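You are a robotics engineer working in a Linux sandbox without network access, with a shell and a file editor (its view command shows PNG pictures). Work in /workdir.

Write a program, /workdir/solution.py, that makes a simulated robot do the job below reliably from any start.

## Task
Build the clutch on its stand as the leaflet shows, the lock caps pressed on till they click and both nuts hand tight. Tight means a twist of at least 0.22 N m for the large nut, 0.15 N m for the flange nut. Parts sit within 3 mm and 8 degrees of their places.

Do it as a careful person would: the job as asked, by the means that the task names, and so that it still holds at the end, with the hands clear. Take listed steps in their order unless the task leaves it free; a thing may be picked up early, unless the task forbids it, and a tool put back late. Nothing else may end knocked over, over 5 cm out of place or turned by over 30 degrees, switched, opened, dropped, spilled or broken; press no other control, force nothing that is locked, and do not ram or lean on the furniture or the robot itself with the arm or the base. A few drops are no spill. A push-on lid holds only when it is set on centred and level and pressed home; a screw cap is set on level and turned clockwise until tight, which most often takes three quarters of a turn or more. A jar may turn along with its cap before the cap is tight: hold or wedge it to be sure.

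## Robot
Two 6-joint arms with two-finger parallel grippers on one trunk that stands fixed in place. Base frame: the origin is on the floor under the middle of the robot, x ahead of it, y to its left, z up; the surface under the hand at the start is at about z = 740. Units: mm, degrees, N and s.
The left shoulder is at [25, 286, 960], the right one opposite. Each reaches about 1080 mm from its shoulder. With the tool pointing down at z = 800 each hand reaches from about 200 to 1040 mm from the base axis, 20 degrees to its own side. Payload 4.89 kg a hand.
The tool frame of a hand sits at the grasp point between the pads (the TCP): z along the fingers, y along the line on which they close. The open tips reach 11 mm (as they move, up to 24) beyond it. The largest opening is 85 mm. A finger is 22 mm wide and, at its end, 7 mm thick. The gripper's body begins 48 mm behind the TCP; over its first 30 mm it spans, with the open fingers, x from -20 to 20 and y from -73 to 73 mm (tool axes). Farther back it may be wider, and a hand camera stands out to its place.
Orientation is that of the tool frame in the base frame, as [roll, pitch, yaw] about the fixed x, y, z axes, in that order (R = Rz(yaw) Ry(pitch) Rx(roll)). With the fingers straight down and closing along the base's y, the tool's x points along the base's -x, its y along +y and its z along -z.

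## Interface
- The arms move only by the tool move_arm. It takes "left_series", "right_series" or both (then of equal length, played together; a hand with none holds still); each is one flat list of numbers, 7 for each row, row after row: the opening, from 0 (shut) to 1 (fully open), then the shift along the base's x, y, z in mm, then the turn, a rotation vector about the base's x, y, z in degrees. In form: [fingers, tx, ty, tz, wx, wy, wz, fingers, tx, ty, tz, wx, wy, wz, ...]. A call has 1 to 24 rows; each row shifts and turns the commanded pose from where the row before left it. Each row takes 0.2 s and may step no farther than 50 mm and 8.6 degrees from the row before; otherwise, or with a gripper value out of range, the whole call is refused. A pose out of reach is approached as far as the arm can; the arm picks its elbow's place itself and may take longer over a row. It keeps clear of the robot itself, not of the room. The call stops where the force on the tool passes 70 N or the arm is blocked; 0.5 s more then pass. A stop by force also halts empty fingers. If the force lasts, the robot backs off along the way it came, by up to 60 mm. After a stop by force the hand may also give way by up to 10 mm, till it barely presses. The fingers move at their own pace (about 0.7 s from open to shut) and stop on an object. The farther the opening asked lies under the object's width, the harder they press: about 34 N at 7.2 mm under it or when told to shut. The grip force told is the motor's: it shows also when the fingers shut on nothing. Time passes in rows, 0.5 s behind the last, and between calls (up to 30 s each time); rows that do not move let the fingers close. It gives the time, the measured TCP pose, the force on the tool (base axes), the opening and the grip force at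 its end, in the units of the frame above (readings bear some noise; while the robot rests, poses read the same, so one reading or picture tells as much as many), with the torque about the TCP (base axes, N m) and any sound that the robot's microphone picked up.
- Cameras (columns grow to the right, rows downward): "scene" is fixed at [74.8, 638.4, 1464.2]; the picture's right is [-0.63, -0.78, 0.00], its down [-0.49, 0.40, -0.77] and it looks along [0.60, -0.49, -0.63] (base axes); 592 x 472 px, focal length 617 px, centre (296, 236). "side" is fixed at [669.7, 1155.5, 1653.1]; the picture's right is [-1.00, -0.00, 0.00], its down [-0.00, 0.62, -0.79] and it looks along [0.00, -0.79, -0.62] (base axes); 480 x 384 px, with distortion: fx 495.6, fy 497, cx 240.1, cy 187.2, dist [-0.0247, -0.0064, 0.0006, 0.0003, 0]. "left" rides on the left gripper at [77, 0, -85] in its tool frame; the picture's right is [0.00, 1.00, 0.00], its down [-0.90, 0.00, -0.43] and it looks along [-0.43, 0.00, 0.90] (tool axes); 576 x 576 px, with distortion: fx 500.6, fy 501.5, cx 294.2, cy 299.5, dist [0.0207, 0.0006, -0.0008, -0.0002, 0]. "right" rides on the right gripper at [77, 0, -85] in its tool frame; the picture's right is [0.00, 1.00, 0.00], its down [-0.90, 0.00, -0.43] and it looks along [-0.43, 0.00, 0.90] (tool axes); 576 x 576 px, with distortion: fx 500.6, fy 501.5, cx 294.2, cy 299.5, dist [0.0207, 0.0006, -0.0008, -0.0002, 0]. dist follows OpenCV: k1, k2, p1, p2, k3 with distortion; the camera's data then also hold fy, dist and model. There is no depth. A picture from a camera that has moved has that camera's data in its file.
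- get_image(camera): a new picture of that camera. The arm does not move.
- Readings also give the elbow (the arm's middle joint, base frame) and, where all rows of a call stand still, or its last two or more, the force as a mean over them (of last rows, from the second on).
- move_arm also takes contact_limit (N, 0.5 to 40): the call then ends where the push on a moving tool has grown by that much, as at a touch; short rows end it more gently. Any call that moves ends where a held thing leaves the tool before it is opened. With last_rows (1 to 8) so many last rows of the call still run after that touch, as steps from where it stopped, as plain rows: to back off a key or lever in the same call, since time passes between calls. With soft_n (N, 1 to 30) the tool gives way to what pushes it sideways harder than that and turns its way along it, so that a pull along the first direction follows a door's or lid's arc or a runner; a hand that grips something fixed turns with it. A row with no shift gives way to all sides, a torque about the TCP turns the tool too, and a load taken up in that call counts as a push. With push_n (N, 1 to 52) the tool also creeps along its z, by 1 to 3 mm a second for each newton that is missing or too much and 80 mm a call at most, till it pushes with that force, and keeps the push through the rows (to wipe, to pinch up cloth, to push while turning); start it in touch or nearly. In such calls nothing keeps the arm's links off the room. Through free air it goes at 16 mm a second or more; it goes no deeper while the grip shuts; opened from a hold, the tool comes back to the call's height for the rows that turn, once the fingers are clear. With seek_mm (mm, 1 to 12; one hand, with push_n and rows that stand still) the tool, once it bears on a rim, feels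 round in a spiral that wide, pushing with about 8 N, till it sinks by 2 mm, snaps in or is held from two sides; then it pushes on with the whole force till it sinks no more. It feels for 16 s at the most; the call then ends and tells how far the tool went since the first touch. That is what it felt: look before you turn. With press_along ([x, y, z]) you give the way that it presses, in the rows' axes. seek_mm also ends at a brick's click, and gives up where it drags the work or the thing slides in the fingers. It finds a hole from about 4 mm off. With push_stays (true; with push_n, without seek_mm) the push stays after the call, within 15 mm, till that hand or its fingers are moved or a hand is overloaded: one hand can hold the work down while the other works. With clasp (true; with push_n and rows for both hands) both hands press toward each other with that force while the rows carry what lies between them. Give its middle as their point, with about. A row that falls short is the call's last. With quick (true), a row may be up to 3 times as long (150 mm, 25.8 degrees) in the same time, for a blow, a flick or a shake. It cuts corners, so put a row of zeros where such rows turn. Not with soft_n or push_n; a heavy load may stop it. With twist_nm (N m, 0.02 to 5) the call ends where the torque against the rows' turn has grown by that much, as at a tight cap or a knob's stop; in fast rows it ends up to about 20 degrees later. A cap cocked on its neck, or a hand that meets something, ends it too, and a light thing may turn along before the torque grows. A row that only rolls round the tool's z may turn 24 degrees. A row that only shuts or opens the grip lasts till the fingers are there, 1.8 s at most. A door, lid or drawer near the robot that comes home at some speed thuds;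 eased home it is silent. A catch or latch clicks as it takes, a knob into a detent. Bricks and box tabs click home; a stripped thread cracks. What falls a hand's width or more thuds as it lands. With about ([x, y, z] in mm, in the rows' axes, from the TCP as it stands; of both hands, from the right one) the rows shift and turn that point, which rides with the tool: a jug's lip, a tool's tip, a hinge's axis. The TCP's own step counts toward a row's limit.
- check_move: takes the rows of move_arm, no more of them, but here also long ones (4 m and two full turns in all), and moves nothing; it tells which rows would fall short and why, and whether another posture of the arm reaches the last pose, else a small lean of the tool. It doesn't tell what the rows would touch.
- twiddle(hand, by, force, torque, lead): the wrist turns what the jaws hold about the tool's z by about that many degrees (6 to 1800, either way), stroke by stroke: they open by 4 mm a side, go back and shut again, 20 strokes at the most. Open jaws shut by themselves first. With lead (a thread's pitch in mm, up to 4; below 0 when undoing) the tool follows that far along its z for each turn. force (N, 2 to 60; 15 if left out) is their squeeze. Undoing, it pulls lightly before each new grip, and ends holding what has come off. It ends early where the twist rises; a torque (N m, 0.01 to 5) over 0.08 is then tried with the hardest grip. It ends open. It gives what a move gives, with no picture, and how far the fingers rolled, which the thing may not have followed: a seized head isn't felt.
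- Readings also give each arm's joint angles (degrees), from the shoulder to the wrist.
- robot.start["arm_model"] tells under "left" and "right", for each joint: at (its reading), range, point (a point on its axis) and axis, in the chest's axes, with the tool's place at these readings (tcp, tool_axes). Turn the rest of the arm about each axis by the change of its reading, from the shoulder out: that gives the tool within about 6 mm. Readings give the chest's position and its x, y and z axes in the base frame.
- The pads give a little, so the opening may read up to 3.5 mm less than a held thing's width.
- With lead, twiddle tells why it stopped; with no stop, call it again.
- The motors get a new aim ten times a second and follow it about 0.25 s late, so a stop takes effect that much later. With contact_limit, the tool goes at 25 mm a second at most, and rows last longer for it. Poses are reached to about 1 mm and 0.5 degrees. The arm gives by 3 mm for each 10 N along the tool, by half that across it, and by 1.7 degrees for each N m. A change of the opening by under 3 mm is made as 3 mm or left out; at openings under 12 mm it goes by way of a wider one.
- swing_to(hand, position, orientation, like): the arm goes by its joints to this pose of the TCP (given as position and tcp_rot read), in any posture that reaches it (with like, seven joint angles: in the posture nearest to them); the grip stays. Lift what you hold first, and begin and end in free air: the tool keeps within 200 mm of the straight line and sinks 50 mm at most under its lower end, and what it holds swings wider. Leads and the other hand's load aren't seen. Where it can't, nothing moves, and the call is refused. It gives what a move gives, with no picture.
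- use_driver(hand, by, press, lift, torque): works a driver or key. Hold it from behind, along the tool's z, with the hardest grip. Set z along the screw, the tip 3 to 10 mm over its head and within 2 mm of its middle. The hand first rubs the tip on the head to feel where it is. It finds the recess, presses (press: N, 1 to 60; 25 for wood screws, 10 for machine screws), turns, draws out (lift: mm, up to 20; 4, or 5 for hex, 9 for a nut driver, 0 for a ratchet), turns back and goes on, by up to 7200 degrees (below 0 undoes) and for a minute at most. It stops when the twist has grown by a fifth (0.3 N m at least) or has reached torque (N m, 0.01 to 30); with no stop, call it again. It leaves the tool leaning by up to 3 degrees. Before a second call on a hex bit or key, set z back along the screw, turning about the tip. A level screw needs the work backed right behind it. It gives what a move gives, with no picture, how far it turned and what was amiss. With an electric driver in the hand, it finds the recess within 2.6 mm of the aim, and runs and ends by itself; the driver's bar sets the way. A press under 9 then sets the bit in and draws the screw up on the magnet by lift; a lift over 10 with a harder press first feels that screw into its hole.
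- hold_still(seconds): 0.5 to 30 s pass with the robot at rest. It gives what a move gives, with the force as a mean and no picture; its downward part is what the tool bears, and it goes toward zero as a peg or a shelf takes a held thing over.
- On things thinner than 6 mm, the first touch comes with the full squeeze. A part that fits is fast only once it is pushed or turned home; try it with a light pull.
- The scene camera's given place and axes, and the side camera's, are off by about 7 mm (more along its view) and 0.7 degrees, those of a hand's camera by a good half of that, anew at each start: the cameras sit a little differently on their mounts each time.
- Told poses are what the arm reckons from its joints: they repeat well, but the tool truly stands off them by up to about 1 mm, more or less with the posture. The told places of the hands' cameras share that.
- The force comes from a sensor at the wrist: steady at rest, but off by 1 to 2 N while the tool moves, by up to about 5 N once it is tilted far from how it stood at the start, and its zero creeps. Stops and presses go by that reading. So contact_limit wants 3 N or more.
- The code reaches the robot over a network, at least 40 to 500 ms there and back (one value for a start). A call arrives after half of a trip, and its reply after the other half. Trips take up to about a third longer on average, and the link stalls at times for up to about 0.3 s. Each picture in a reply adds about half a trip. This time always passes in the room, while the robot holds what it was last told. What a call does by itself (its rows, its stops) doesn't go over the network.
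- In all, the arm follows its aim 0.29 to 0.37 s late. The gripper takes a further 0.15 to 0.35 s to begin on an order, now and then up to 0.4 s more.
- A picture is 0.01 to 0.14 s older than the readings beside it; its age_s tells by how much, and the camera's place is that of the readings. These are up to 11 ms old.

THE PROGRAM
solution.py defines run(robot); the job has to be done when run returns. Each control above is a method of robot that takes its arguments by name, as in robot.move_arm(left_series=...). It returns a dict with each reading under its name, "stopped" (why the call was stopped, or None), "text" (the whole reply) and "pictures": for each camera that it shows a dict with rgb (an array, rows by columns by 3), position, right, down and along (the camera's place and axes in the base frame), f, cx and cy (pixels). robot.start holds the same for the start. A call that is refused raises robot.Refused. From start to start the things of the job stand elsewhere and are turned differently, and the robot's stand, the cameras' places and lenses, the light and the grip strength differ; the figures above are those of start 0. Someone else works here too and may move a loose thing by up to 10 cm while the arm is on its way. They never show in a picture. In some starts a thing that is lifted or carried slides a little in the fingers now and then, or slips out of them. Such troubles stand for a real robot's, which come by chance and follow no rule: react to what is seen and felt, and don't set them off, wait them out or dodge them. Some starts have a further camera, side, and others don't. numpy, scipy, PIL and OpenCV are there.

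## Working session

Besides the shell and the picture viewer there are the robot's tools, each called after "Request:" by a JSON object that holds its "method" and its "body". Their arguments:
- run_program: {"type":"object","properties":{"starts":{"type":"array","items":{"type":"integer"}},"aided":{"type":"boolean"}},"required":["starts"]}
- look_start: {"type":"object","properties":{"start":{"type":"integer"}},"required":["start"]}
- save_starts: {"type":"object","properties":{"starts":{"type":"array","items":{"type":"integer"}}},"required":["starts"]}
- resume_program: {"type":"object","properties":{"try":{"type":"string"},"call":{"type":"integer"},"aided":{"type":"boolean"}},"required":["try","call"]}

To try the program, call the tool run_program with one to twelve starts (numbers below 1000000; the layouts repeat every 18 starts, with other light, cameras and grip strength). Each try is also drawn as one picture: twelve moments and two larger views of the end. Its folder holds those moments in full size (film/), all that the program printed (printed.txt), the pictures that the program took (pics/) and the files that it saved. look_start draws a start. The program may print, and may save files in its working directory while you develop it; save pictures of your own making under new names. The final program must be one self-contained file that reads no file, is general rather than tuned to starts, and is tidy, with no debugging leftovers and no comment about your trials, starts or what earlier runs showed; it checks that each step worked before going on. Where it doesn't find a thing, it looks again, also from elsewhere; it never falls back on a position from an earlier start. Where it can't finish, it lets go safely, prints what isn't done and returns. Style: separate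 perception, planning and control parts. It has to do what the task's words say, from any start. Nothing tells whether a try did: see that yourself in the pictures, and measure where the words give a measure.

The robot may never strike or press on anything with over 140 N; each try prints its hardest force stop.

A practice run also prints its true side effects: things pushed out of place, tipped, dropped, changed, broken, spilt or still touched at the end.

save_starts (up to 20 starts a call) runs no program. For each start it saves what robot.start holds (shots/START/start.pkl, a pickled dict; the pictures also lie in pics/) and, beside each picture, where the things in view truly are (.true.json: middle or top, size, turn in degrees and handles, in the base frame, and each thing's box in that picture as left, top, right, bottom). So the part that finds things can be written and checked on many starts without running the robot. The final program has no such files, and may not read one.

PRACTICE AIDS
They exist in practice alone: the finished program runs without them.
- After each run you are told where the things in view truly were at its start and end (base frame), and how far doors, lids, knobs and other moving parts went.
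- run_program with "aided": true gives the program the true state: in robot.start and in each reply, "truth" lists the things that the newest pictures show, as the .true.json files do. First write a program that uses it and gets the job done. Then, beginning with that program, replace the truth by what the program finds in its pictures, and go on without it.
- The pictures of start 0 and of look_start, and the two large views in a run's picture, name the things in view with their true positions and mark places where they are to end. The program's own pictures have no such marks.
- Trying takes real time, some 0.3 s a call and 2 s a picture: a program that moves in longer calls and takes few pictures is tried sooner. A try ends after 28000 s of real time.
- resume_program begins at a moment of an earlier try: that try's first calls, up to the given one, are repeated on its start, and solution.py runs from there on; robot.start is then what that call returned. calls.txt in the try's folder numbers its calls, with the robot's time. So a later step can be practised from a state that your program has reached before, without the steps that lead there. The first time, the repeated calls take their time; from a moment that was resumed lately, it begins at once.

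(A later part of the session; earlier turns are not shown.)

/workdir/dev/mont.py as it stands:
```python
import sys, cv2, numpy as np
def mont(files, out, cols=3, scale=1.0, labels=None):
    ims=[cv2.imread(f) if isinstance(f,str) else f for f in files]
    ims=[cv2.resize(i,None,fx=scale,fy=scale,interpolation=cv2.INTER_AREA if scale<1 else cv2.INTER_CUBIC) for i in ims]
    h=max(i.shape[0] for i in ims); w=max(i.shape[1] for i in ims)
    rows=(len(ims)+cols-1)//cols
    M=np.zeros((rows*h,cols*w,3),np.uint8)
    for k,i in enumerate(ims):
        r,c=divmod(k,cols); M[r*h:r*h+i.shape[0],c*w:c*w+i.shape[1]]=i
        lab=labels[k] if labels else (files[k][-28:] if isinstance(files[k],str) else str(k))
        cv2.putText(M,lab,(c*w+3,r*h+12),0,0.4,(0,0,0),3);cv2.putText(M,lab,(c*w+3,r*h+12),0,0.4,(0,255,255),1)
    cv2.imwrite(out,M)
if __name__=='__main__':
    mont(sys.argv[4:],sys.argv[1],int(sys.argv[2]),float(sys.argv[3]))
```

View /workdir/view/a.png

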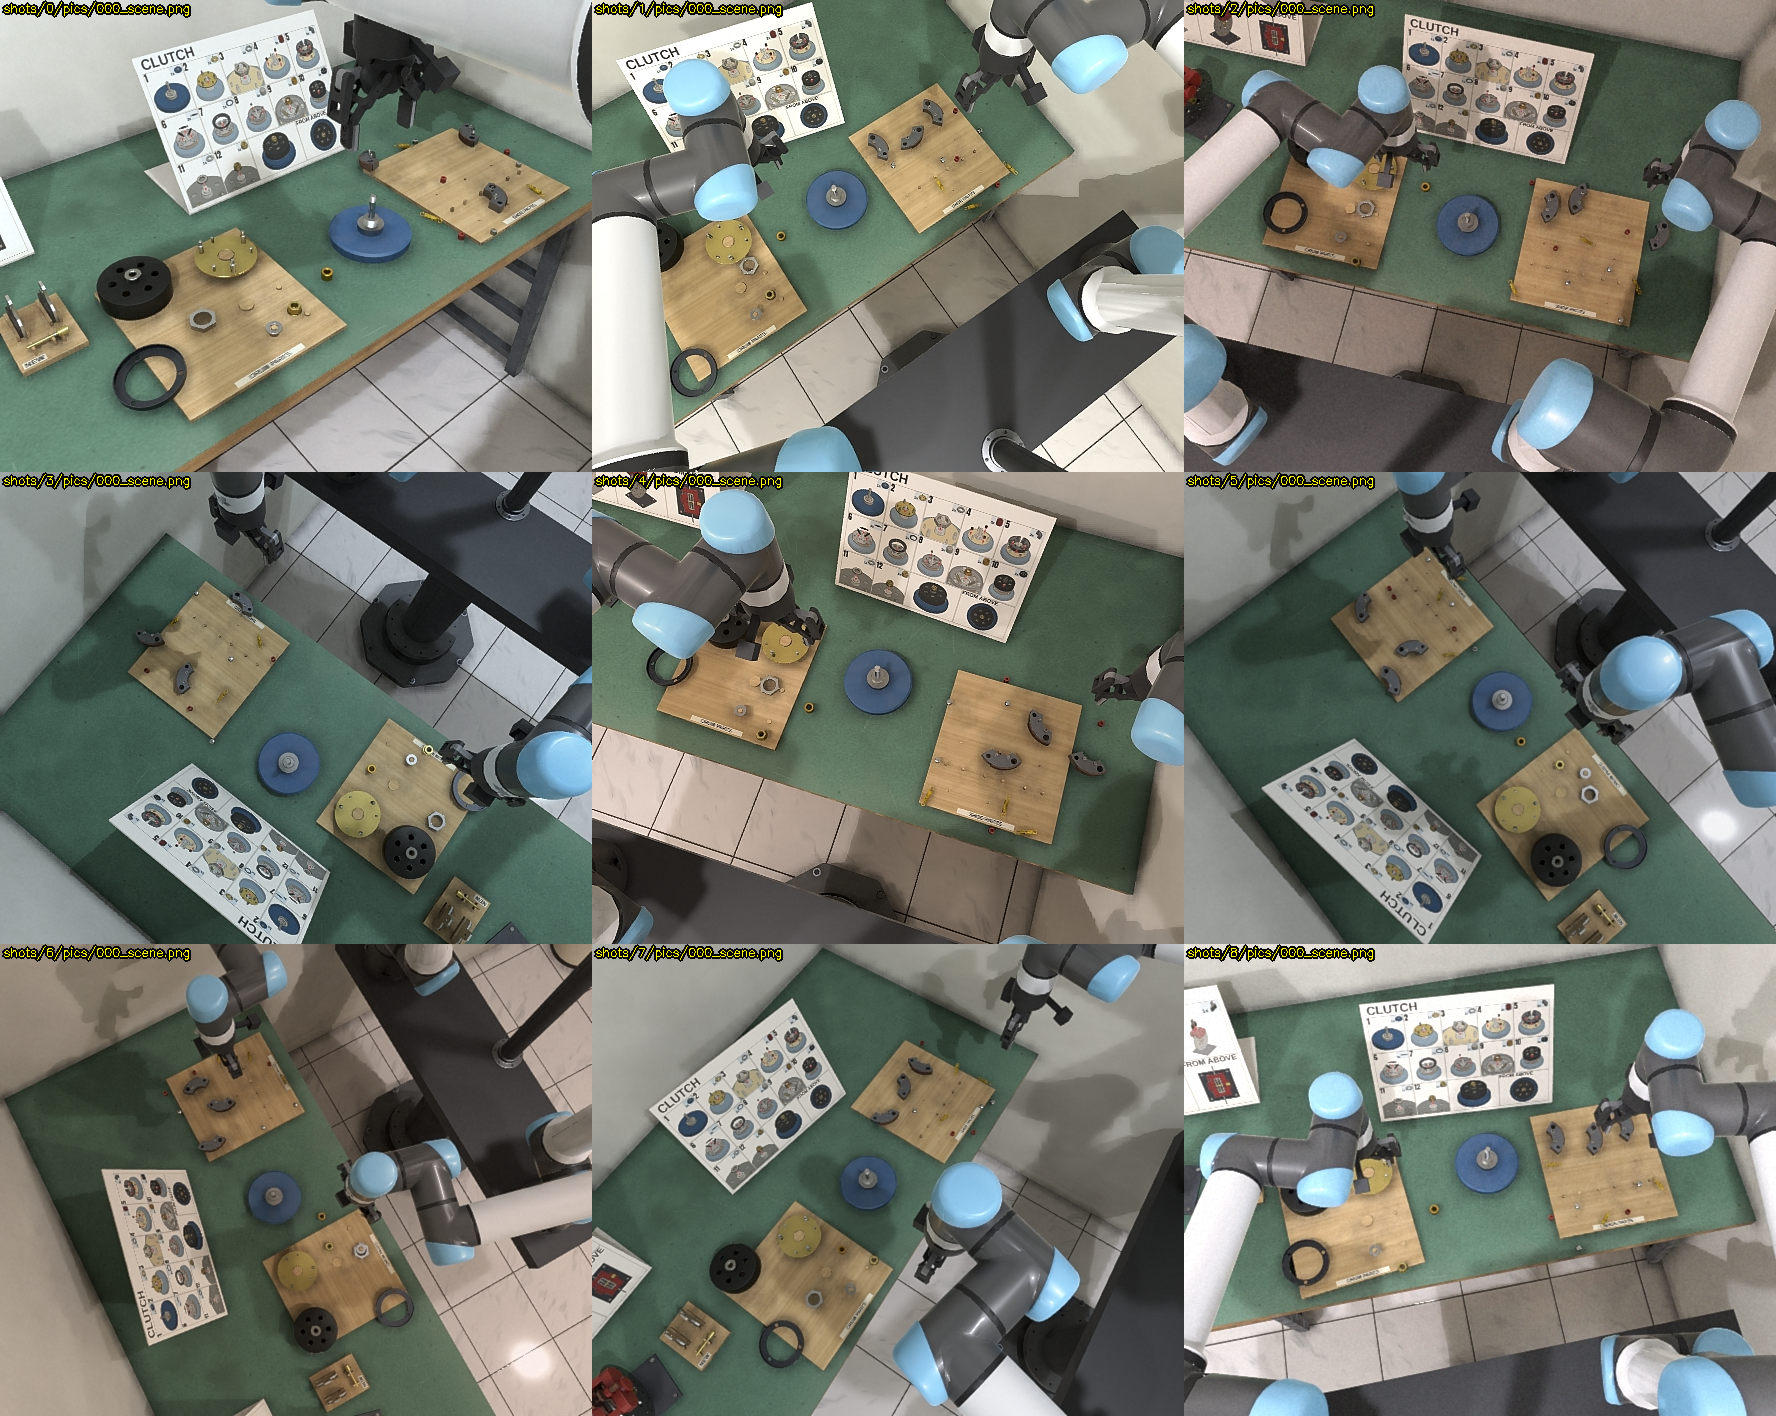

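View /workdir/view/b.png

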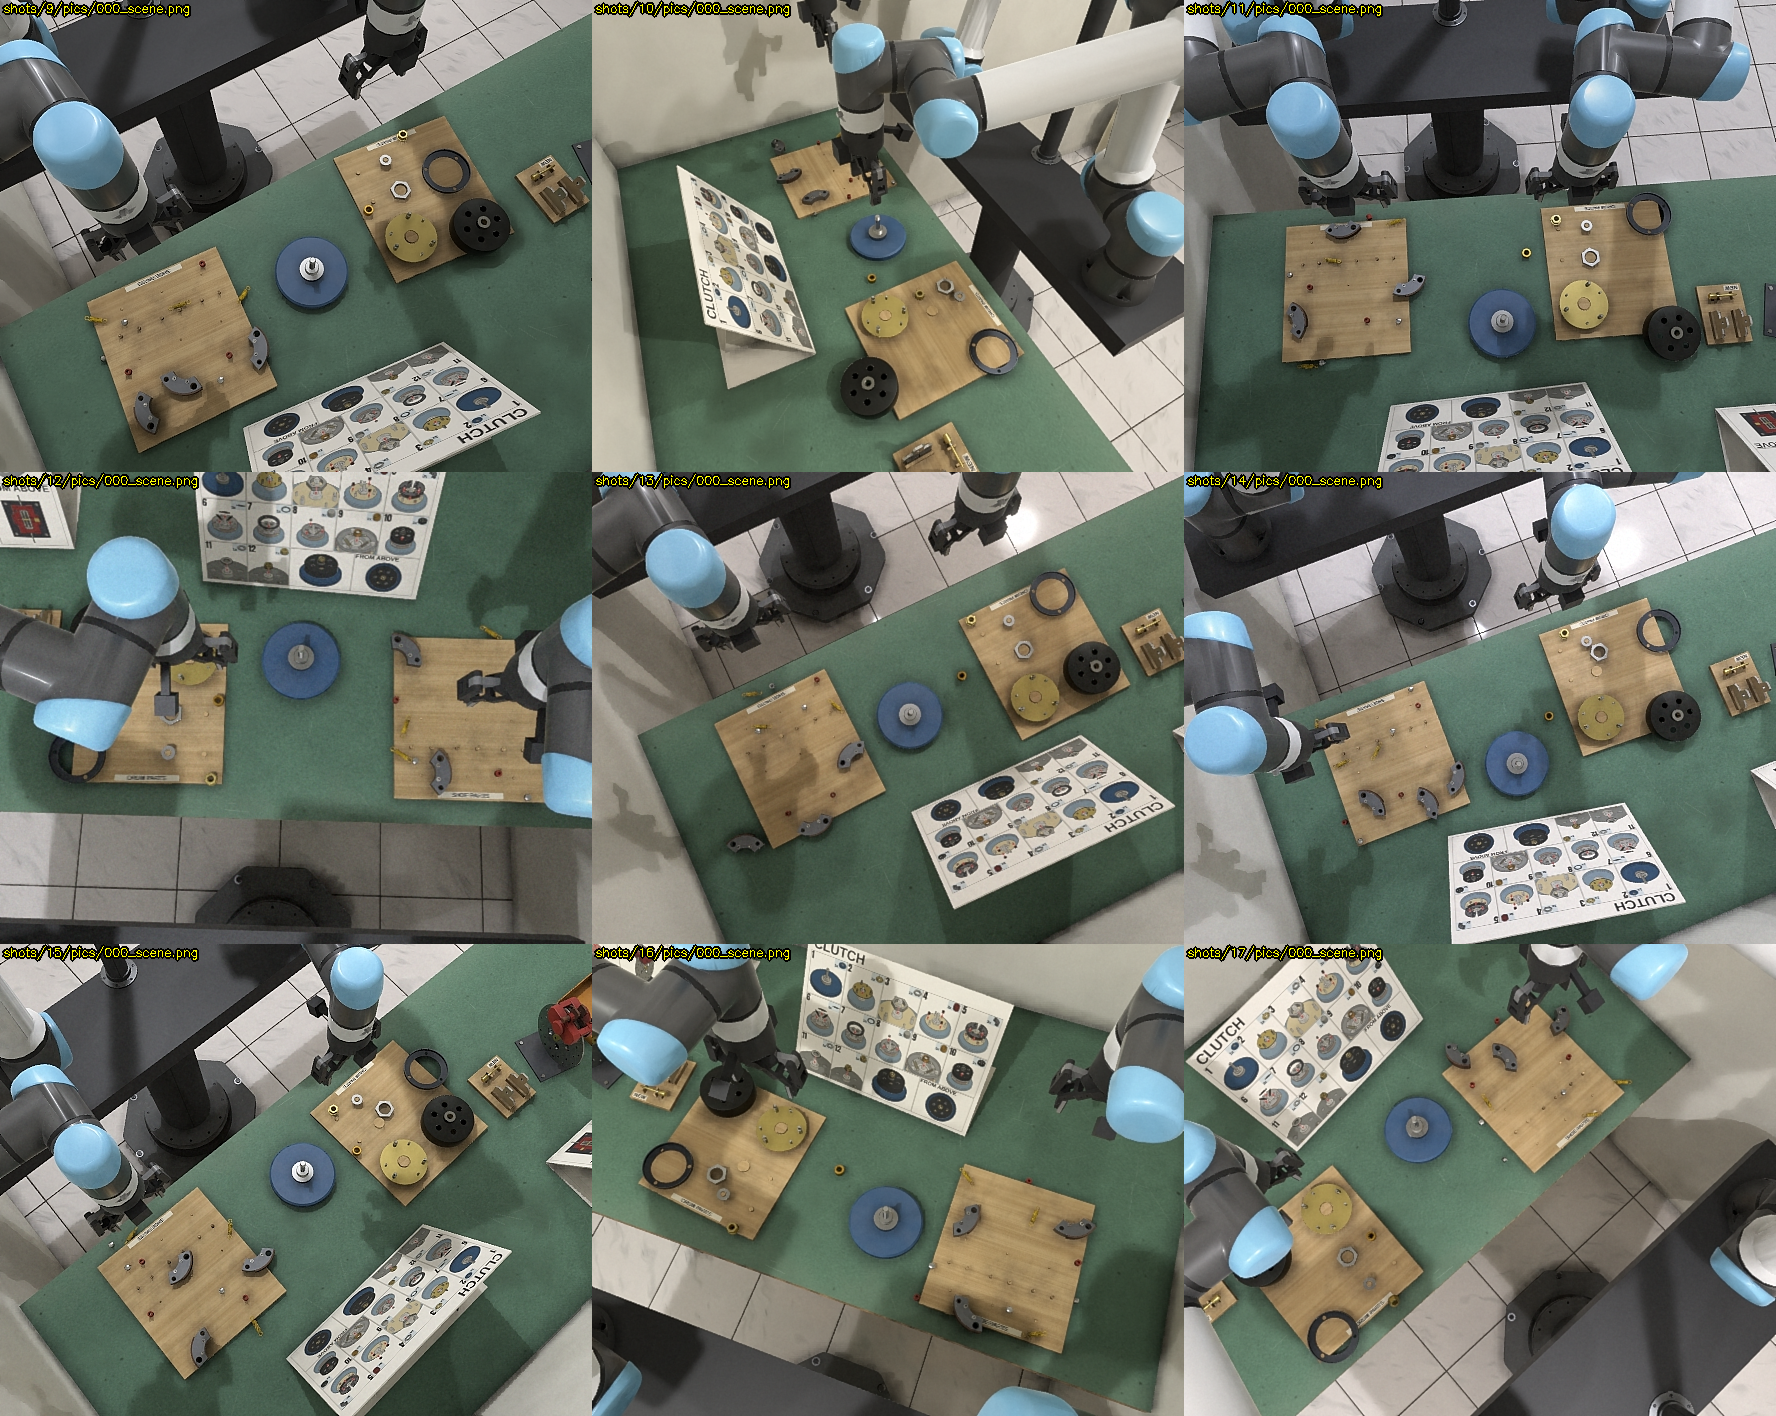

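```bash
cd /workdir && python3 -c "
import json,collections,pickle
T=collections.defaultdict(list)
for s in range(18):
    seen={}
    for c in ['scene','left','right','side']:
        for t in json.load(open(f'shots/{s}/pics/000_{c}.true.json'))['things']:
            seen[(t['name'],tuple(t['centre']))]=t
    for t in seen.values(): T[t['name']].append((s,t))
for n,l in T.items():
    print(n,l[0][1]['size'], set(tuple(t['size']) for s,t in l))
    print('  ',' | '.join('%d:%d,%d,%d y%d t%d'%(s,*t['centre'],t['yaw'],t['tilt']) for s,t in l))
for s in range(18):
    d=pickle.load(open(f'shots/{s}/start.pkl','rb'))
    p=d['pictures']['left']
    print(s,d['left_position'],d['left_tcp_rot'],d['right_position'],d['right_tcp_rot'],d['chest position'],p['rgb'].shape,p['f'],p['cx'],p['cy'],p.get('dist'))
"
```

```text
clutch stand [150.0, 150.0, 94.0] {(150.0, 150.0, 94.0)}
   0:687,-1,787 y-152 t0 | 1:578,-24,787 y-17 t0 | 2:549,-54,787 y-73 t0 | 3:789,-57,787 y-149 t0 | 4:623,21,787 y-6 t0 | 5:603,-29,787 y90 t0 | 6:691,38,787 y-177 t0 | 7:797,25,787 y46 t0 | 8:606,-114,787 y57 t0 | 9:669,12,787 y168 t0 | 10:486,21,787 y-4 t0 | 11:707,64,787 y-154 t0 | 12:652,-61,787 y60 t0 | 13:732,-18,787 y-168 t0 | 14:808,-6,787 y-175 t0 | 15:580,8,787 y-21 t0 | 16:477,-26,787 y17 t0 | 17:689,-13,787 y-5 t0
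drive plate [108.0, 108.0, 28.0] {(108.0, 108.0, 28.0)}
   0:782,248,777 y-90 t0 | 1:629,244,777 y-91 t0 | 2:632,198,777 y-90 t0 | 3:785,146,777 y-89 t0 | 4:648,246,777 y-91 t0 | 5:740,197,777 y-92 t0 | 6:732,248,777 y-90 t0 | 7:858,240,777 y-92 t0 | 8:629,161,777 y-84 t0 | 9:714,226,777 y-98 t0 | 10:577,249,777 y-90 t0 | 11:682,248,777 y-90 t0 | 12:648,150,777 y-89 t0 | 13:819,252,777 y-89 t0 | 14:780,218,777 y-92 t0 | 15:711,198,777 y-88 t0 | 16:595,254,777 y-97 t0 | 17:682,248,777 y-90 t0
clutch drum [118.0, 118.0, 45.0] {(118.0, 118.0, 45.0)}
   0:807,406,771 y-166 t0 | 1:714,390,770 y-173 t8 | 2:662,361,771 y-114 t0 | 3:781,290,771 y-89 t0 | 4:652,390,771 y-91 t0 | 5:745,341,771 y-92 t0 | 6:764,408,771 y98 t0 | 7:941,388,771 y-4 t9 | 8:614,304,771 y-84 t0 | 9:768,361,771 y-101 t0 | 10:678,381,769 y-180 t6 | 11:760,431,768 y96 t6 | 12:695,321,770 y93 t8 | 13:817,396,771 y-89 t0 | 14:838,375,771 y145 t0 | 15:705,342,771 y-88 t0 | 16:641,402,771 y-162 t0 | 17:691,416,771 y-166 t0
retaining ring [105.0, 105.0, 10.0] {(105.0, 105.0, 10.0)}
   0:641,469,753 y105 t9 | 1:417,456,752 y40 t8 | 2:480,377,754 y57 t0 | 3:568,331,753 y-2 t9 | 4:523,478,752 y88 t7 | 5:597,427,752 y119 t8 | 6:547,463,754 y112 t9 | 7:743,465,753 y-49 t8 | 8:448,329,754 y160 t0 | 9:625,384,754 y98 t0 | 10:401,428,754 y-62 t0 | 11:480,432,754 y-20 t0 | 12:457,350,754 y71 t0 | 13:623,404,754 y-18 t0 | 14:637,430,754 y-69 t0 | 15:576,403,754 y1 t0 | 16:439,448,754 y-84 t0 | 17:468,405,754 y-24 t0
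brass spacer [20.0, 20.0, 14.0] {(20.0, 20.0, 14.0)}
   0:653,130,747 y169 t0 | 1:576,136,747 y40 t0 | 2:619,68,747 y68 t0 | 3:678,110,756 y-89 t0 | 4:520,146,747 y-16 t0 | 5:629,78,747 y-62 t0 | 6:600,149,747 y-129 t0 | 7:750,210,756 y-92 t0 | 8:516,28,747 y-85 t0 | 9:617,185,756 y-57 t0 | 10:557,134,747 y-65 t0 | 11:552,135,747 y142 t0 | 12:567,93,756 y-28 t0 | 13:702,129,747 y-80 t0 | 14:732,107,747 y-64 t0 | 15:620,138,756 y58 t0 | 16:552,105,747 y7 t0 | 17:575,215,756 y-90 t0
thick washer [26.0, 26.0, 3.0] {(26.0, 26.0, 3.0)}
   0:600,280,761 y-90 t0 | 1:448,278,761 y-91 t0 | 2:450,230,761 y-90 t0 | 3:602,174,761 y-89 t0 | 4:467,282,761 y-91 t0 | 5:559,234,761 y-92 t0 | 6:550,280,761 y-90 t0 | 7:678,277,761 y-92 t0 | 8:445,174,761 y-84 t0 | 9:538,281,761 y-98 t0 | 10:395,281,761 y-90 t0 | 11:500,280,761 y-90 t0 | 12:466,179,761 y-89 t0 | 13:637,281,761 y-89 t0 | 14:599,256,761 y-92 t0 | 15:528,223,761 y-88 t0 | 16:418,307,761 y-97 t0 | 17:500,280,761 y-90 t0
clutch shoe [39.0, 85.0, 27.0] {(39.0, 85.0, 27.0)}
   0:865,-162,760 y56 t13 | 0:610,-263,762 y-126 t0 | 0:801,-409,762 y53 t0 | 1:636,-188,762 y-90 t0 | 1:606,-271,762 y-166 t0 | 1:636,-358,762 y-90 t0 | 2:636,-238,762 y-90 t0 | 2:670,-296,762 y83 t0 | 2:625,-507,753 y-104 t0 | 3:533,-401,759 y164 t18 | 3:781,-392,762 y-63 t0 | 3:754,-530,761 y17 t10 | 4:623,-340,762 y131 t0 | 4:531,-280,762 y-174 t0 | 4:576,-455,758 y173 t7 | 5:781,-242,762 y170 t0 | 5:693,-275,762 y-122 t0 | 5:723,-437,762 y-45 t0 | 6:774,-179,762 y83 t0 | 6:697,-270,762 y70 t0 | 6:736,-358,762 y-90 t0 | 7:863,-160,762 y139 t0 | 7:873,-273,762 y-145 t0 | 7:869,-355,762 y92 t0 | 8:636,-288,762 y-90 t0 | 8:616,-377,762 y-102 t0 | 8:636,-458,762 y-90 t0 | 9:748,-155,762 y66 t0 | 9:733,-315,762 y-44 t0 | 9:747,-395,762 y-95 t0 | 10:586,-188,762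 y-90 t0 | 10:625,-304,762 y100 t0 | 10:612,-460,758 y177 t9 | 11:611,-134,761 y26 t13 | 11:467,-284,762 y4 t0 | 11:666,-385,762 y104 t0 | 12:677,-262,762 y-47 t0 | 12:444,-324,762 y-89 t0 | 12:617,-549,758 y39 t8 | 13:752,-176,762 y-159 t0 | 13:861,-311,762 y-3 t0 | 13:827,-469,753 y156 t0 | 14:789,-148,762 y55 t0 | 14:818,-230,762 y100 t0 | 14:770,-351,762 y118 t0 | 15:668,-194,762 y-7 t0 | 15:569,-330,762 y22 t0 | 15:727,-404,762 y-136 t0 | 16:531,-181,762 y-108 t0 | 16:352,-232,762 y143 t0 | 16:587,-389,762 y-157 t0 | 17:760,-191,762 y92 t12 | 17:686,-273,762 y-90 t0 | 17:668,-430,761 y-150 t12
rubber damper [12.0, 12.0, 12.0] {(12.0, 12.0, 12.0)}
   0:581,-130,746 y93 t0 | 0:717,-233,755 y-18 t0 | 0:711,-435,746 y107 t0 | 1:387,-373,746 y-74 t0 | 1:498,-329,755 y-172 t0 | 1:608,-407,755 y169 t0 | 2:690,-181,746 y-67 t0 | 2:538,-269,755 y-124 t0 | 2:616,-428,755 y-25 t0 | 3:606,-247,755 y-57 t0 | 3:831,-332,755 y-67 t0 | 3:823,-480,755 y16 t0 | 4:386,-298,746 y15 t0 | 4:714,-248,746 y125 t0 | 4:677,-467,746 y-8 t0 | 5:640,-436,755 y-96 t0 | 5:578,-247,755 y84 t0 | 5:645,-410,755 y-90 t0 | 6:825,-383,746 y-19 t180 | 6:722,-396,755 y92 t0 | 7:636,-258,746 y-111 t0 | 7:682,-219,755 y-1 t0 | 7:912,-438,746 y23 t180 | 8:447,-232,746 y30 t0 | 8:424,-406,755 y57 t0 | 8:643,-530,746 y-20 t0 | 9:541,-172,755 y86 t0 | 9:731,-212,755 y-52 t0 | 9:661,-392,755 y-1 t0 | 10:498,-148,755 y-172 t0 | 10:466,-209,755 y120 t0 | 10:491,-417,755 y-124 t0 | 11:435,-226,746 y115 t90 | 11:679,-233,755 y-73 t0 | 11:595,-360,755 y-90 t0 | 12:578,-242,755 y-124 t0 | 12:445,-430,755 y120 t0 | 12:550,-512,755 y55 t0 | 13:566,-172,755 y49 t0 | 13:817,-249,755 y169 t0 | 13:810,-356,755 y25 t0 | 14:597,-174,755 y-59 t0 | 14:779,-284,755 y135 t0 | 14:791,-430,746 y-22 t0 | 15:501,-387,755 y-103 t0 |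 15:709,-267,755 y50 t0 | 15:603,-441,755 y129 t0 | 16:354,-133,746 y-116 t0 | 16:661,-278,746 y-144 t0 | 16:522,-410,755 y-115 t0 | 17:686,-172,755 y-80 t0 | 17:768,-322,746 y-109 t0 | 17:590,-381,755 y-72 t0
clutch spring [46.0, 9.0, 9.0] {(46.0, 9.0, 9.0)}
   0:580,-351,753 y173 t0 | 0:869,-277,747 y29 t12 | 0:655,-131,744 y-164 t60 | 1:405,-429,744 y10 t0 | 1:465,-253,755 y-4 t9 | 1:378,-289,744 y71 t150 | 2:494,-469,753 y33 t0 | 2:572,-338,753 y-107 t0 | 2:421,-193,753 y-142 t0 | 3:761,-290,753 y0 t0 | 3:590,-304,753 y45 t0 | 3:682,-509,753 y172 t0 | 4:403,-364,753 y111 t0 | 4:441,-312,753 y178 t0 | 4:413,-154,753 y-13 t0 | 5:628,-202,753 y145 t0 | 5:553,-339,753 y31 t0 | 5:482,-348,747 y129 t14 | 6:558,-364,753 y74 t0 | 6:503,-250,753 y-91 t0 | 6:639,-403,753 y-115 t0 | 7:692,-422,744 y1 t0 | 7:726,-250,753 y-109 t0 | 7:777,-408,753 y113 t0 | 8:571,-264,753 y85 t0 | 8:418,-351,753 y141 t0 | 8:475,-497,753 y29 t0 | 9:640,-131,749 y121 t24 | 9:594,-250,753 y79 t0 | 9:536,-405,753 y-131 t0 | 10:361,-365,753 y165 t0 | 10:389,-231,753 y-90 t0 | 10:406,-440,744 y34 t120 | 11:454,-164,753 y-75 t0 | 11:537,-311,756 y78 t11 | 11:767,-365,744 y-92 t150 | 12:528,-260,753 y-18 t0 | 12:720,-429,744 y-121 t0 | 12:476,-252,753 y58 t0 | 13:641,-158,753 y25 t0 | 13:609,-330,753 y64 t0 | 13:529,-320,744 y70 t150 | 14:661,-390,753 y94 t0 | 14:663,-303,753 y132 t0 | 14:562,-418,753 y-19 t0 | 15:570,-196,753 y139 t0 | 15:769,-287,747 y169 t12 | 15:436,-371,744 y106 t60 | 16:626,-153,753 y-128 t0 | 16:588,-307,753 y174 t0 | 16:362,-364,753 y115 t0 | 17:633,-171,753 y-11 t0 | 17:456,-326,753 y57 t0 | 17:467,-434,747 y-127 t12
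large nut [39.0, 45.0, 10.0] {(39.0, 45.0, 10.0)}
   0:686,354,754 y-57 t0 | 1:555,235,754 y90 t0 | 2:532,193,754 y-35 t0 | 3:684,304,754 y11 t0 | 4:541,245,754 y175 t0 | 5:584,280,754 y134 t0 | 6:551,285,754 y-145 t0 | 7:738,343,754 y109 t0 | 8:706,195,752 y-21 t19 | 9:612,272,754 y-98 t0 | 10:409,238,754 y38 t0 | 11:575,280,754 y-90 t0 | 12:541,180,754 y-89 t0 | 13:712,282,754 y-89 t0 | 14:634,276,754 y-4 t0 | 15:587,257,754 y18 t0 | 16:455,342,754 y49 t0 | 17:575,280,754 y-90 t0
flange nut [24.0, 24.0, 13.0] {(24.0, 24.0, 13.0)}
   6:623,232,755 y135 t0
0 [538.3, 157.4, 1086.1] [-179.9, 0.1, -179.9] [664.6, -305.9, 1099.0] [-180.0, 0.0, 180.0] [0.1, -0.0, 960.0] (576, 576, 3) 500.6 294.2 299.5 [ 0.0207  0.0006 -0.0008 -0.0002  0.    ]
1 [593.0, 110.5, 1046.9] [-180.0, 0.0, 180.0] [465.9, -311.6, 1106.7] [-180.0, 0.1, 180.0] [-0.0, -0.0, 959.9] (576, 576, 3) 500.6 294.2 299.5 [ 0.0207  0.0006 -0.0008 -0.0002  0.    ]
2 [555.6, 74.1, 1061.8] [-180.0, 0.0, -180.0] [608.2, -449.1, 1079.5] [180.0, 0.0, 179.9] [-0.3, -0.0, 960.1] (576, 576, 3) 500.6 294.2 299.5 [ 0.0207  0.0006 -0.0008 -0.0002  0.    ]
3 [624.5, 221.8, 1066.3] [-180.0, 0.0, -179.9] [526.3, -345.3, 1089.0] [180.0, 0.0, 180.0] [0.1, -0.2, 960.1] (576, 576, 3) 500.6 294.2 299.5 [ 0.0207  0.0006 -0.0008 -0.0002  0.    ]
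4 [540.2, 148.6, 1093.0] [180.0, 0.0, -180.0] [610.7, -422.9, 1028.2] [180.0, 0.0, 180.0] [-0.2, -0.0, 959.9] (576, 576, 3) 500.6 294.2 299.5 [ 0.0207  0.0006 -0.0008 -0.0002  0.    ]
5 [550.6, 103.2, 1115.5] [179.8, 0.0, -179.8] [561.6, -291.2, 1061.4] [-180.0, 0.0, -180.0] [-0.0, -0.1, 960.0] (576, 576, 3) 500.6 294.2 299.5 [ 0.0207  0.0006 -0.0008 -0.0002  0.    ]
6 [536.0, 161.7, 1052.1] [180.0, -0.1, 179.9] [643.1, -266.9, 1060.3] [-179.9, -0.1, 179.9] [-0.1, 0.0, 960.0] (576, 576, 3) 500.6 294.2 299.5 [ 0.0207  0.0006 -0.0008 -0.0002  0.    ]
7 [537.6, 156.4, 1089.7] [-179.8, -0.3, -179.8] [652.0, -388.5, 1019.6] [-179.9, 0.0, 179.8] [0.0, -0.1, 960.1] (576, 576, 3) 500.6 294.2 299.5 [ 0.0207  0.0006 -0.0008 -0.0002  0.    ]
8 [542.7, 141.1, 1016.2] [180.0, 0.0, 180.0] [490.0, -350.2, 1114.9] [-180.0, -0.1, -180.0] [-0.0, -0.0, 960.2] (576, 576, 3) 500.6 294.2 299.5 [ 0.0207  0.0006 -0.0008 -0.0002  0.    ]
9 [514.1, 223.2, 1059.6] [-179.7, 0.1, -180.0] [574.4, -222.1, 1064.2] [-180.0, 0.0, 180.0] [0.0, 0.0, 960.1] (576, 576, 3) 500.6 294.2 299.5 [ 0.0207  0.0006 -0.0008 -0.0002  0.    ]
10 [549.0, 110.2, 1046.7] [-180.0, -0.1, 179.9] [455.0, -327.0, 1097.9] [179.9, 0.0, 180.0] [-0.0, -0.2, 960.1] (576, 576, 3) 500.6 294.2 299.5 [ 0.0207  0.0006 -0.0008 -0.0002  0.    ]
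11 [531.8, 177.6, 1064.0] [-179.9, 0.1, 179.9] [531.5, -178.1, 1090.5] [-180.0, 0.0, 180.0] [-0.0, -0.0, 960.1] (576, 576, 3) 500.6 294.2 299.5 [ 0.0207  0.0006 -0.0008 -0.0002  0.    ]
12 [553.2, 93.3, 1093.0] [180.0, 0.1, -180.0] [506.6, -330.1, 1113.6] [180.0, 0.0, 180.0] [-0.0, 0.2, 959.9] (576, 576, 3) 500.6 294.2 299.5 [ 0.0207  0.0006 -0.0008 -0.0002  0.    ]
13 [531.1, 178.1, 1089.5] [-180.0, -0.1, 179.9] [517.9, -214.2, 1081.8] [-180.0, 0.0, -180.0] [-0.1, 0.0, 959.9] (576, 576, 3) 500.6 294.2 299.5 [ 0.0207  0.0006 -0.0008 -0.0002  0.    ]
14 [540.5, 150.2, 1040.2] [180.0, 0.1, -180.0] [648.1, -333.9, 1076.0] [180.0, 0.0, -180.0] [-0.2, -0.0, 960.1] (576, 576, 3) 500.6 294.2 299.5 [ 0.0207  0.0006 -0.0008 -0.0002  0.    ]
15 [543.2, 138.8, 1069.2] [-179.9, 0.0, -180.0] [517.9, -315.1, 1091.2] [-180.0, 0.0, -180.0] [0.0, 0.0, 960.0] (576, 576, 3) 500.6 294.2 299.5 [ 0.0207  0.0006 -0.0008 -0.0002  0.    ]
16 [528.1, 188.0, 1090.7] [-180.0, 0.0, -180.0] [638.6, -296.2, 1093.4] [180.0, 0.0, -180.0] [0.1, -0.1, 960.0] (576, 576, 3) 500.6 294.2 299.5 [ 0.0207  0.0006 -0.0008 -0.0002  0.    ]
17 [688.2, 265.2, 1018.0] [180.0, 0.0, -180.0] [619.0, -274.2, 1090.0] [180.0, 0.0, 180.0] [0.1, -0.1, 960.1] (576, 576, 3) 500.6 294.2 299.5 [ 0.0207  0.0006 -0.0008 -0.0002  0.    ]
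```

```bash
cd /workdir && python3 -c "
import json,numpy as np
def ray(c,u,v):
    d=np.array(c['along'])+np.array(c['right'])*(u-c['cx'])/c['f']+np.array(c['down'])*(v-c['cy'])/c['f']
    return np.array(c['position']),d/np.linalg.norm(d)
def onz(c,u,v,z):
    o,d=ray(c,u,v); return o+d*(z-o[2])/d[2]
def tri(*rs):
    A=sum(np.eye(3)-np.outer(d,d) for o,d in rs); b=sum((np.eye(3)-np.outer(d,d))@o for o,d in rs); return np.linalg.solve(A,b)
c=json.load(open('start0/pics/000_scene.json')); s=json.load(open('start0/pics/000_side.json'))
print(onz(c,191,213,740), onz(s,139,240,740), onz(s,157,152,740))
print(tri(ray(c,131,57),ray(s,64,151)), tri(ray(c,311,10),ray(s,101,78)))
"
```

```text
[945.51533341 196.65994251 740.        ] [939.519803   217.90214129 740.        ] [ 948.36185786 -193.86616562  740.        ]
[1080.89739394  204.52290112 1012.64504045] [1096.6349229  -227.3080341   992.70784513]
```

```bash
cd /workdir && cat > dev/base0.py <<'E'
import numpy as np, cv2, time, pickle, os
from scipy.spatial.transform import Rotation as Rot
DOWN = np.diag([-1.0, 1.0, -1.0])
def rz(a): return Rot.from_euler('z', a, degrees=True).as_matrix()
def ry(a): return Rot.from_euler('y', a, degrees=True).as_matrix()
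def rx(a): return Rot.from_euler('x', a, degrees=True).as_matrix()
CAMP = np.array([77.0, 0, -85.0])
class Arm:
    def __init__(s, robot, side):
        s.robot, s.side = robot, side
        s.take(robot.start); s.p, s.R = s.mp.copy(), s.mR.copy(); s.g = robot.start[side+'_grip_width']/85
        s.g=min(1,max(0,s.g))
    def take(s, r):
        s.r = r
        s.mp = np.array(r[s.side+'_position'], float)
        s.mR = Rot.from_euler('xyz', r[s.side+'_tcp_rot'], degrees=True).as_matrix()
        s.F=np.array(r[s.side+'_wrist_force']); s.T=np.array(r[s.side+'_torque']); s.w=r[s.side+'_grip_width']
    def rows(s, rows, **kw):
        r = s.robot.move_arm(**{s.side+'_series': [float(x) for row in rows for x in row]}, **kw)
        s.take(r)
        return r
    def go(s, p=None, R=None, g=None, step=40, ang=8, **kw):
        p = s.p if p is None else np.array(p, float); R = s.R if R is None else R
        if g is not None: s.g = g/85
        d = p-s.p; w = Rot.from_matrix(R@s.R.T).as_rotvec(degrees=True)
        n = max(1, int(np.ceil(max(np.linalg.norm(d)/step, np.linalg.norm(w)/ang))))
        rows = [[s.g, *(d/n), *(w/n)]]*n
        for i in range(0, n, 24):
            r = s.rows(rows[i:i+24], **kw)
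            if r['stopped']:
                s.p, s.R = s.mp.copy(), s.mR.copy(); print('stopped', r['stopped']); return r
        s.p, s.R = p, R
        return r
    def pic(s):
        return s.robot.get_image(camera=s.side)
E
cat dev/base0.py > solution.py; cat >> solution.py <<'E'
def run(robot):
    print(os.getcwd(), os.listdir('.'), [a for a in dir(robot) if not a.startswith('_')])
    L, Rr = Arm(robot,'left'), Arm(robot,'right')
    R = ry(-35.6)@DOWN
    n = np.array([-0.875,0,0.48])
    b = np.array([945,0,740.]); t=np.array([1090,0,1003.])
    first=True
    for fr, ys in ((0.78,(140,40,-60,-150)),(0.52,(-150,-60,40,140)),(0.25,(140,20,-120))):
        for y in ys:
            c = b+(t-b)*fr+n*165+[0,y,0]
            t0=time.time()
            r=L.go(c-R@CAMP, R)
            t1=time.time()
            if first: print(r['text'], r.keys(), r['pictures'].keys())
            r=L.pic()
            if first: print(r['text'], r.keys(), r['pictures'].keys())
            print(t1-t0,time.time()-t1)
            first=False
E
```

```text
(no output)
```

Request:
{"method": "run_program", "body": {"starts": [0], "aided": true}}

```text
start 0: the program ran to its end; ended at 23 s after 22 calls; force stops 0; side effects: none; picture: runs/002_start0/film.png
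truly, at the start (base frame, mm): clutch stand middle [687.0, -1.0, 787.0], turned -152.0 degrees; drive plate middle [782.0, 248.0, 777.0], turned -90.0 degrees; clutch drum middle [807.0, 406.0, 771.0], turned -166.0 degrees; retaining ring middle [641.0, 469.0, 753.0], turned 105.0 degrees; brass spacer middle [653.0, 130.0, 747.0], turned 169.0 degrees; thick washer middle [600.0, 280.0, 761.0], turned -90.0 degrees; clutch shoe middle [865.0, -162.0, 760.0], turned 56.0 degrees; rubber damper middle [581.0, -130.0, 746.0], turned 93.0 degrees; clutch spring middle [580.0, -351.0, 753.0], turned 173.0 degrees; clutch shoe middle [610.0, -263.0, 762.0], turned -126.0 degrees; rubber damper middle [717.0, -233.0, 755.0], turned -18.0 degrees; clutch spring middle [869.0, -277.0, 747.0], turned 29.0 degrees; clutch shoe middle [801.0, -409.0, 762.0], turned 53.0 degrees; rubber damper middle [711.0, -435.0, 746.0], turned 107.0 degrees; clutch spring middle [655.0, -131.0, 744.0], turned -164.0 degrees; large nut middle [686.0, 354.0, 754.0], turned -57.0 degrees
truly, at the end (base frame, mm): clutch stand middle [687.0, -1.0, 787.0], turned -152.0 degrees; drive plate middle [782.0, 248.0, 777.0], turned -90.0 degrees; clutch drum middle [807.0, 406.0, 771.0], turned -166.0 degrees; retaining ring middle [641.0, 469.0, 753.0], turned 105.0 degrees; brass spacer middle [653.0, 130.0, 747.0], turned 169.0 degrees; thick washer middle [600.0, 280.0, 761.0], turned -90.0 degrees; clutch shoe middle [865.0, -162.0, 760.0], turned 56.0 degrees; rubber damper middle [581.0, -130.0, 746.0], turned 93.0 degrees; clutch spring middle [580.0, -351.0, 753.0], turned 173.0 degrees; clutch shoe middle [610.0, -263.0, 762.0], turned -126.0 degrees; rubber damper middle [717.0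, -233.0, 755.0], turned -18.0 degrees; clutch spring middle [869.0, -277.0, 747.0], turned 29.0 degrees; clutch shoe middle [801.0, -409.0, 762.0], turned 53.0 degrees; rubber damper middle [711.0, -435.0, 746.0], turned 107.0 degrees; clutch spring middle [655.0, -131.0, 744.0], turned -164.0 degrees; large nut middle [686.0, 354.0, 754.0], turned -57.0 degrees
/workdir/runs/002_start0 ['.link', 'solution.py', 'printed.txt', 'pics'] ['Refused', 'start']
clock: 3.4
left_position: [1025.3, 140.2, 1001.1]
left_tcp_rot: [179.7, 35.2, 179.9]
left_wrist_force: [-1.3, 0.6, -0.2]
left_torque: [-0.1, -0.27, -0.04]
left_grip_width: 85.0
left_finger_force: 0.0
left_joint angles: [9.9, 65.8, 0.0, 23.1, 123.7, 95.9, 8.0]
left_elbow: [441.1, 346.0, 1133.9]
right_position: [664.4, -305.8, 1099.2]
right_tcp_rot: [-180.0, 0.1, 180.0]
right_wrist_force: [-0.4, 0.1, 0.1]
right_torque: [-0.02, -0.06, 0.01]
right_grip_width: 85.0
right_finger_force: 0.1
right_joint angles: [-1.9, 14.9, 0.0, 79.4, 94.4, 90.0, -1.9]
right_elbow: [168.9, -417.1, 1371.0]
left joints allow a turn about the tool's z of: [180.0, -160.0]
chest position: [0.0, -0.0, 960.0]
chest axes: [[1.0, 0.0, 0.0001], [0.0, 1.0, 0.0001], [-0.0001, -0.0001, 1.0]] dict_keys(['stopped', 'text', 'clock', 'left_position', 'left_tcp_rot', 'left_wrist_force', 'left_torque', 'left_grip_width', 'left_finger_force', 'left_joint angles', 'left_elbow', 'right_position', 'right_tcp_rot', 'right_wrist_force', 'right_torque', 'right_grip_width', 'right_finger_force', 'right_joint angles', 'right_elbow', "left joints allow a turn about the tool's z of", 'chest position', 'chest axes', 'truth', 'pictures']) dict_keys([])
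taken dict_keys(['stopped', 'text', 'taken', 'truth', 'pictures']) dict_keys(['left'])
1.7270357608795166 1.3606469631195068
0.7769958972930908 1.2818725109100342
0.7352283000946045 1.0599045753479004
0.6369378566741943 1.0740301609039307
0.7993667125701904 1.1225736141204834
0.7377233505249023 1.3222737312316895
1.0757112503051758 1.1865534782409668
0.767833948135376 1.1229548454284668
1.1673133373260498 1.454552412033081
0.8690907955169678 1.0970690250396729
1.2732257843017578 1.2143821716308594
```

```bash
cd /workdir && ls runs/002_start0 runs/002_start0/pics runs/002_start0/film; head -5 runs/002_start0/calls.txt; python3 - <<'E'
import sys,glob,cv2
sys.path.insert(0,'dev')
from mont import mont
fs=sorted(glob.glob('runs/002_start0/pics/*_left.png'))[1:]
ims=[cv2.rotate(cv2.imread(f),cv2.ROTATE_180) for f in fs]
mont(ims[:4],'view/a.png',2,1.5)
mont(ims[4:8][::-1],'view/b.png',2,1.5)
mont(ims[8:],'view/c.png',2,1.5)
E
```

```text
runs/002_start0:
calls.txt
film
film.png
pics
printed.txt
solution.py

runs/002_start0/film:
00_0s.png
01_0s.png
02_5s.png
03_5s.png
04_5s.png
05_11s.png
06_11s.png
07_18s.png
08_18s.png
09_18s.png
10_23s.png
11_23s.png

runs/002_start0/pics:
000_left.json
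000_left.png
000_right.json
000_right.png
000_scene.json
000_scene.png
000_side.json
000_side.png
002_left.json
002_left.png
005_left.json
005_left.png
007_left.json
007_left.png
009_left.json
009_left.png
011_left.json
011_left.png
014_left.json
014_left.png
016_left.json
016_left.png
018_left.json
018_left.png
021_left.json
021_left.png
023_left.json
023_left.png
025_left.json
025_left.png
1 3.4 s move_arm
2 3.7 s get_image
3 5.1 s move_arm
4 5.3 s get_image
5 6.4 s move_arm
```

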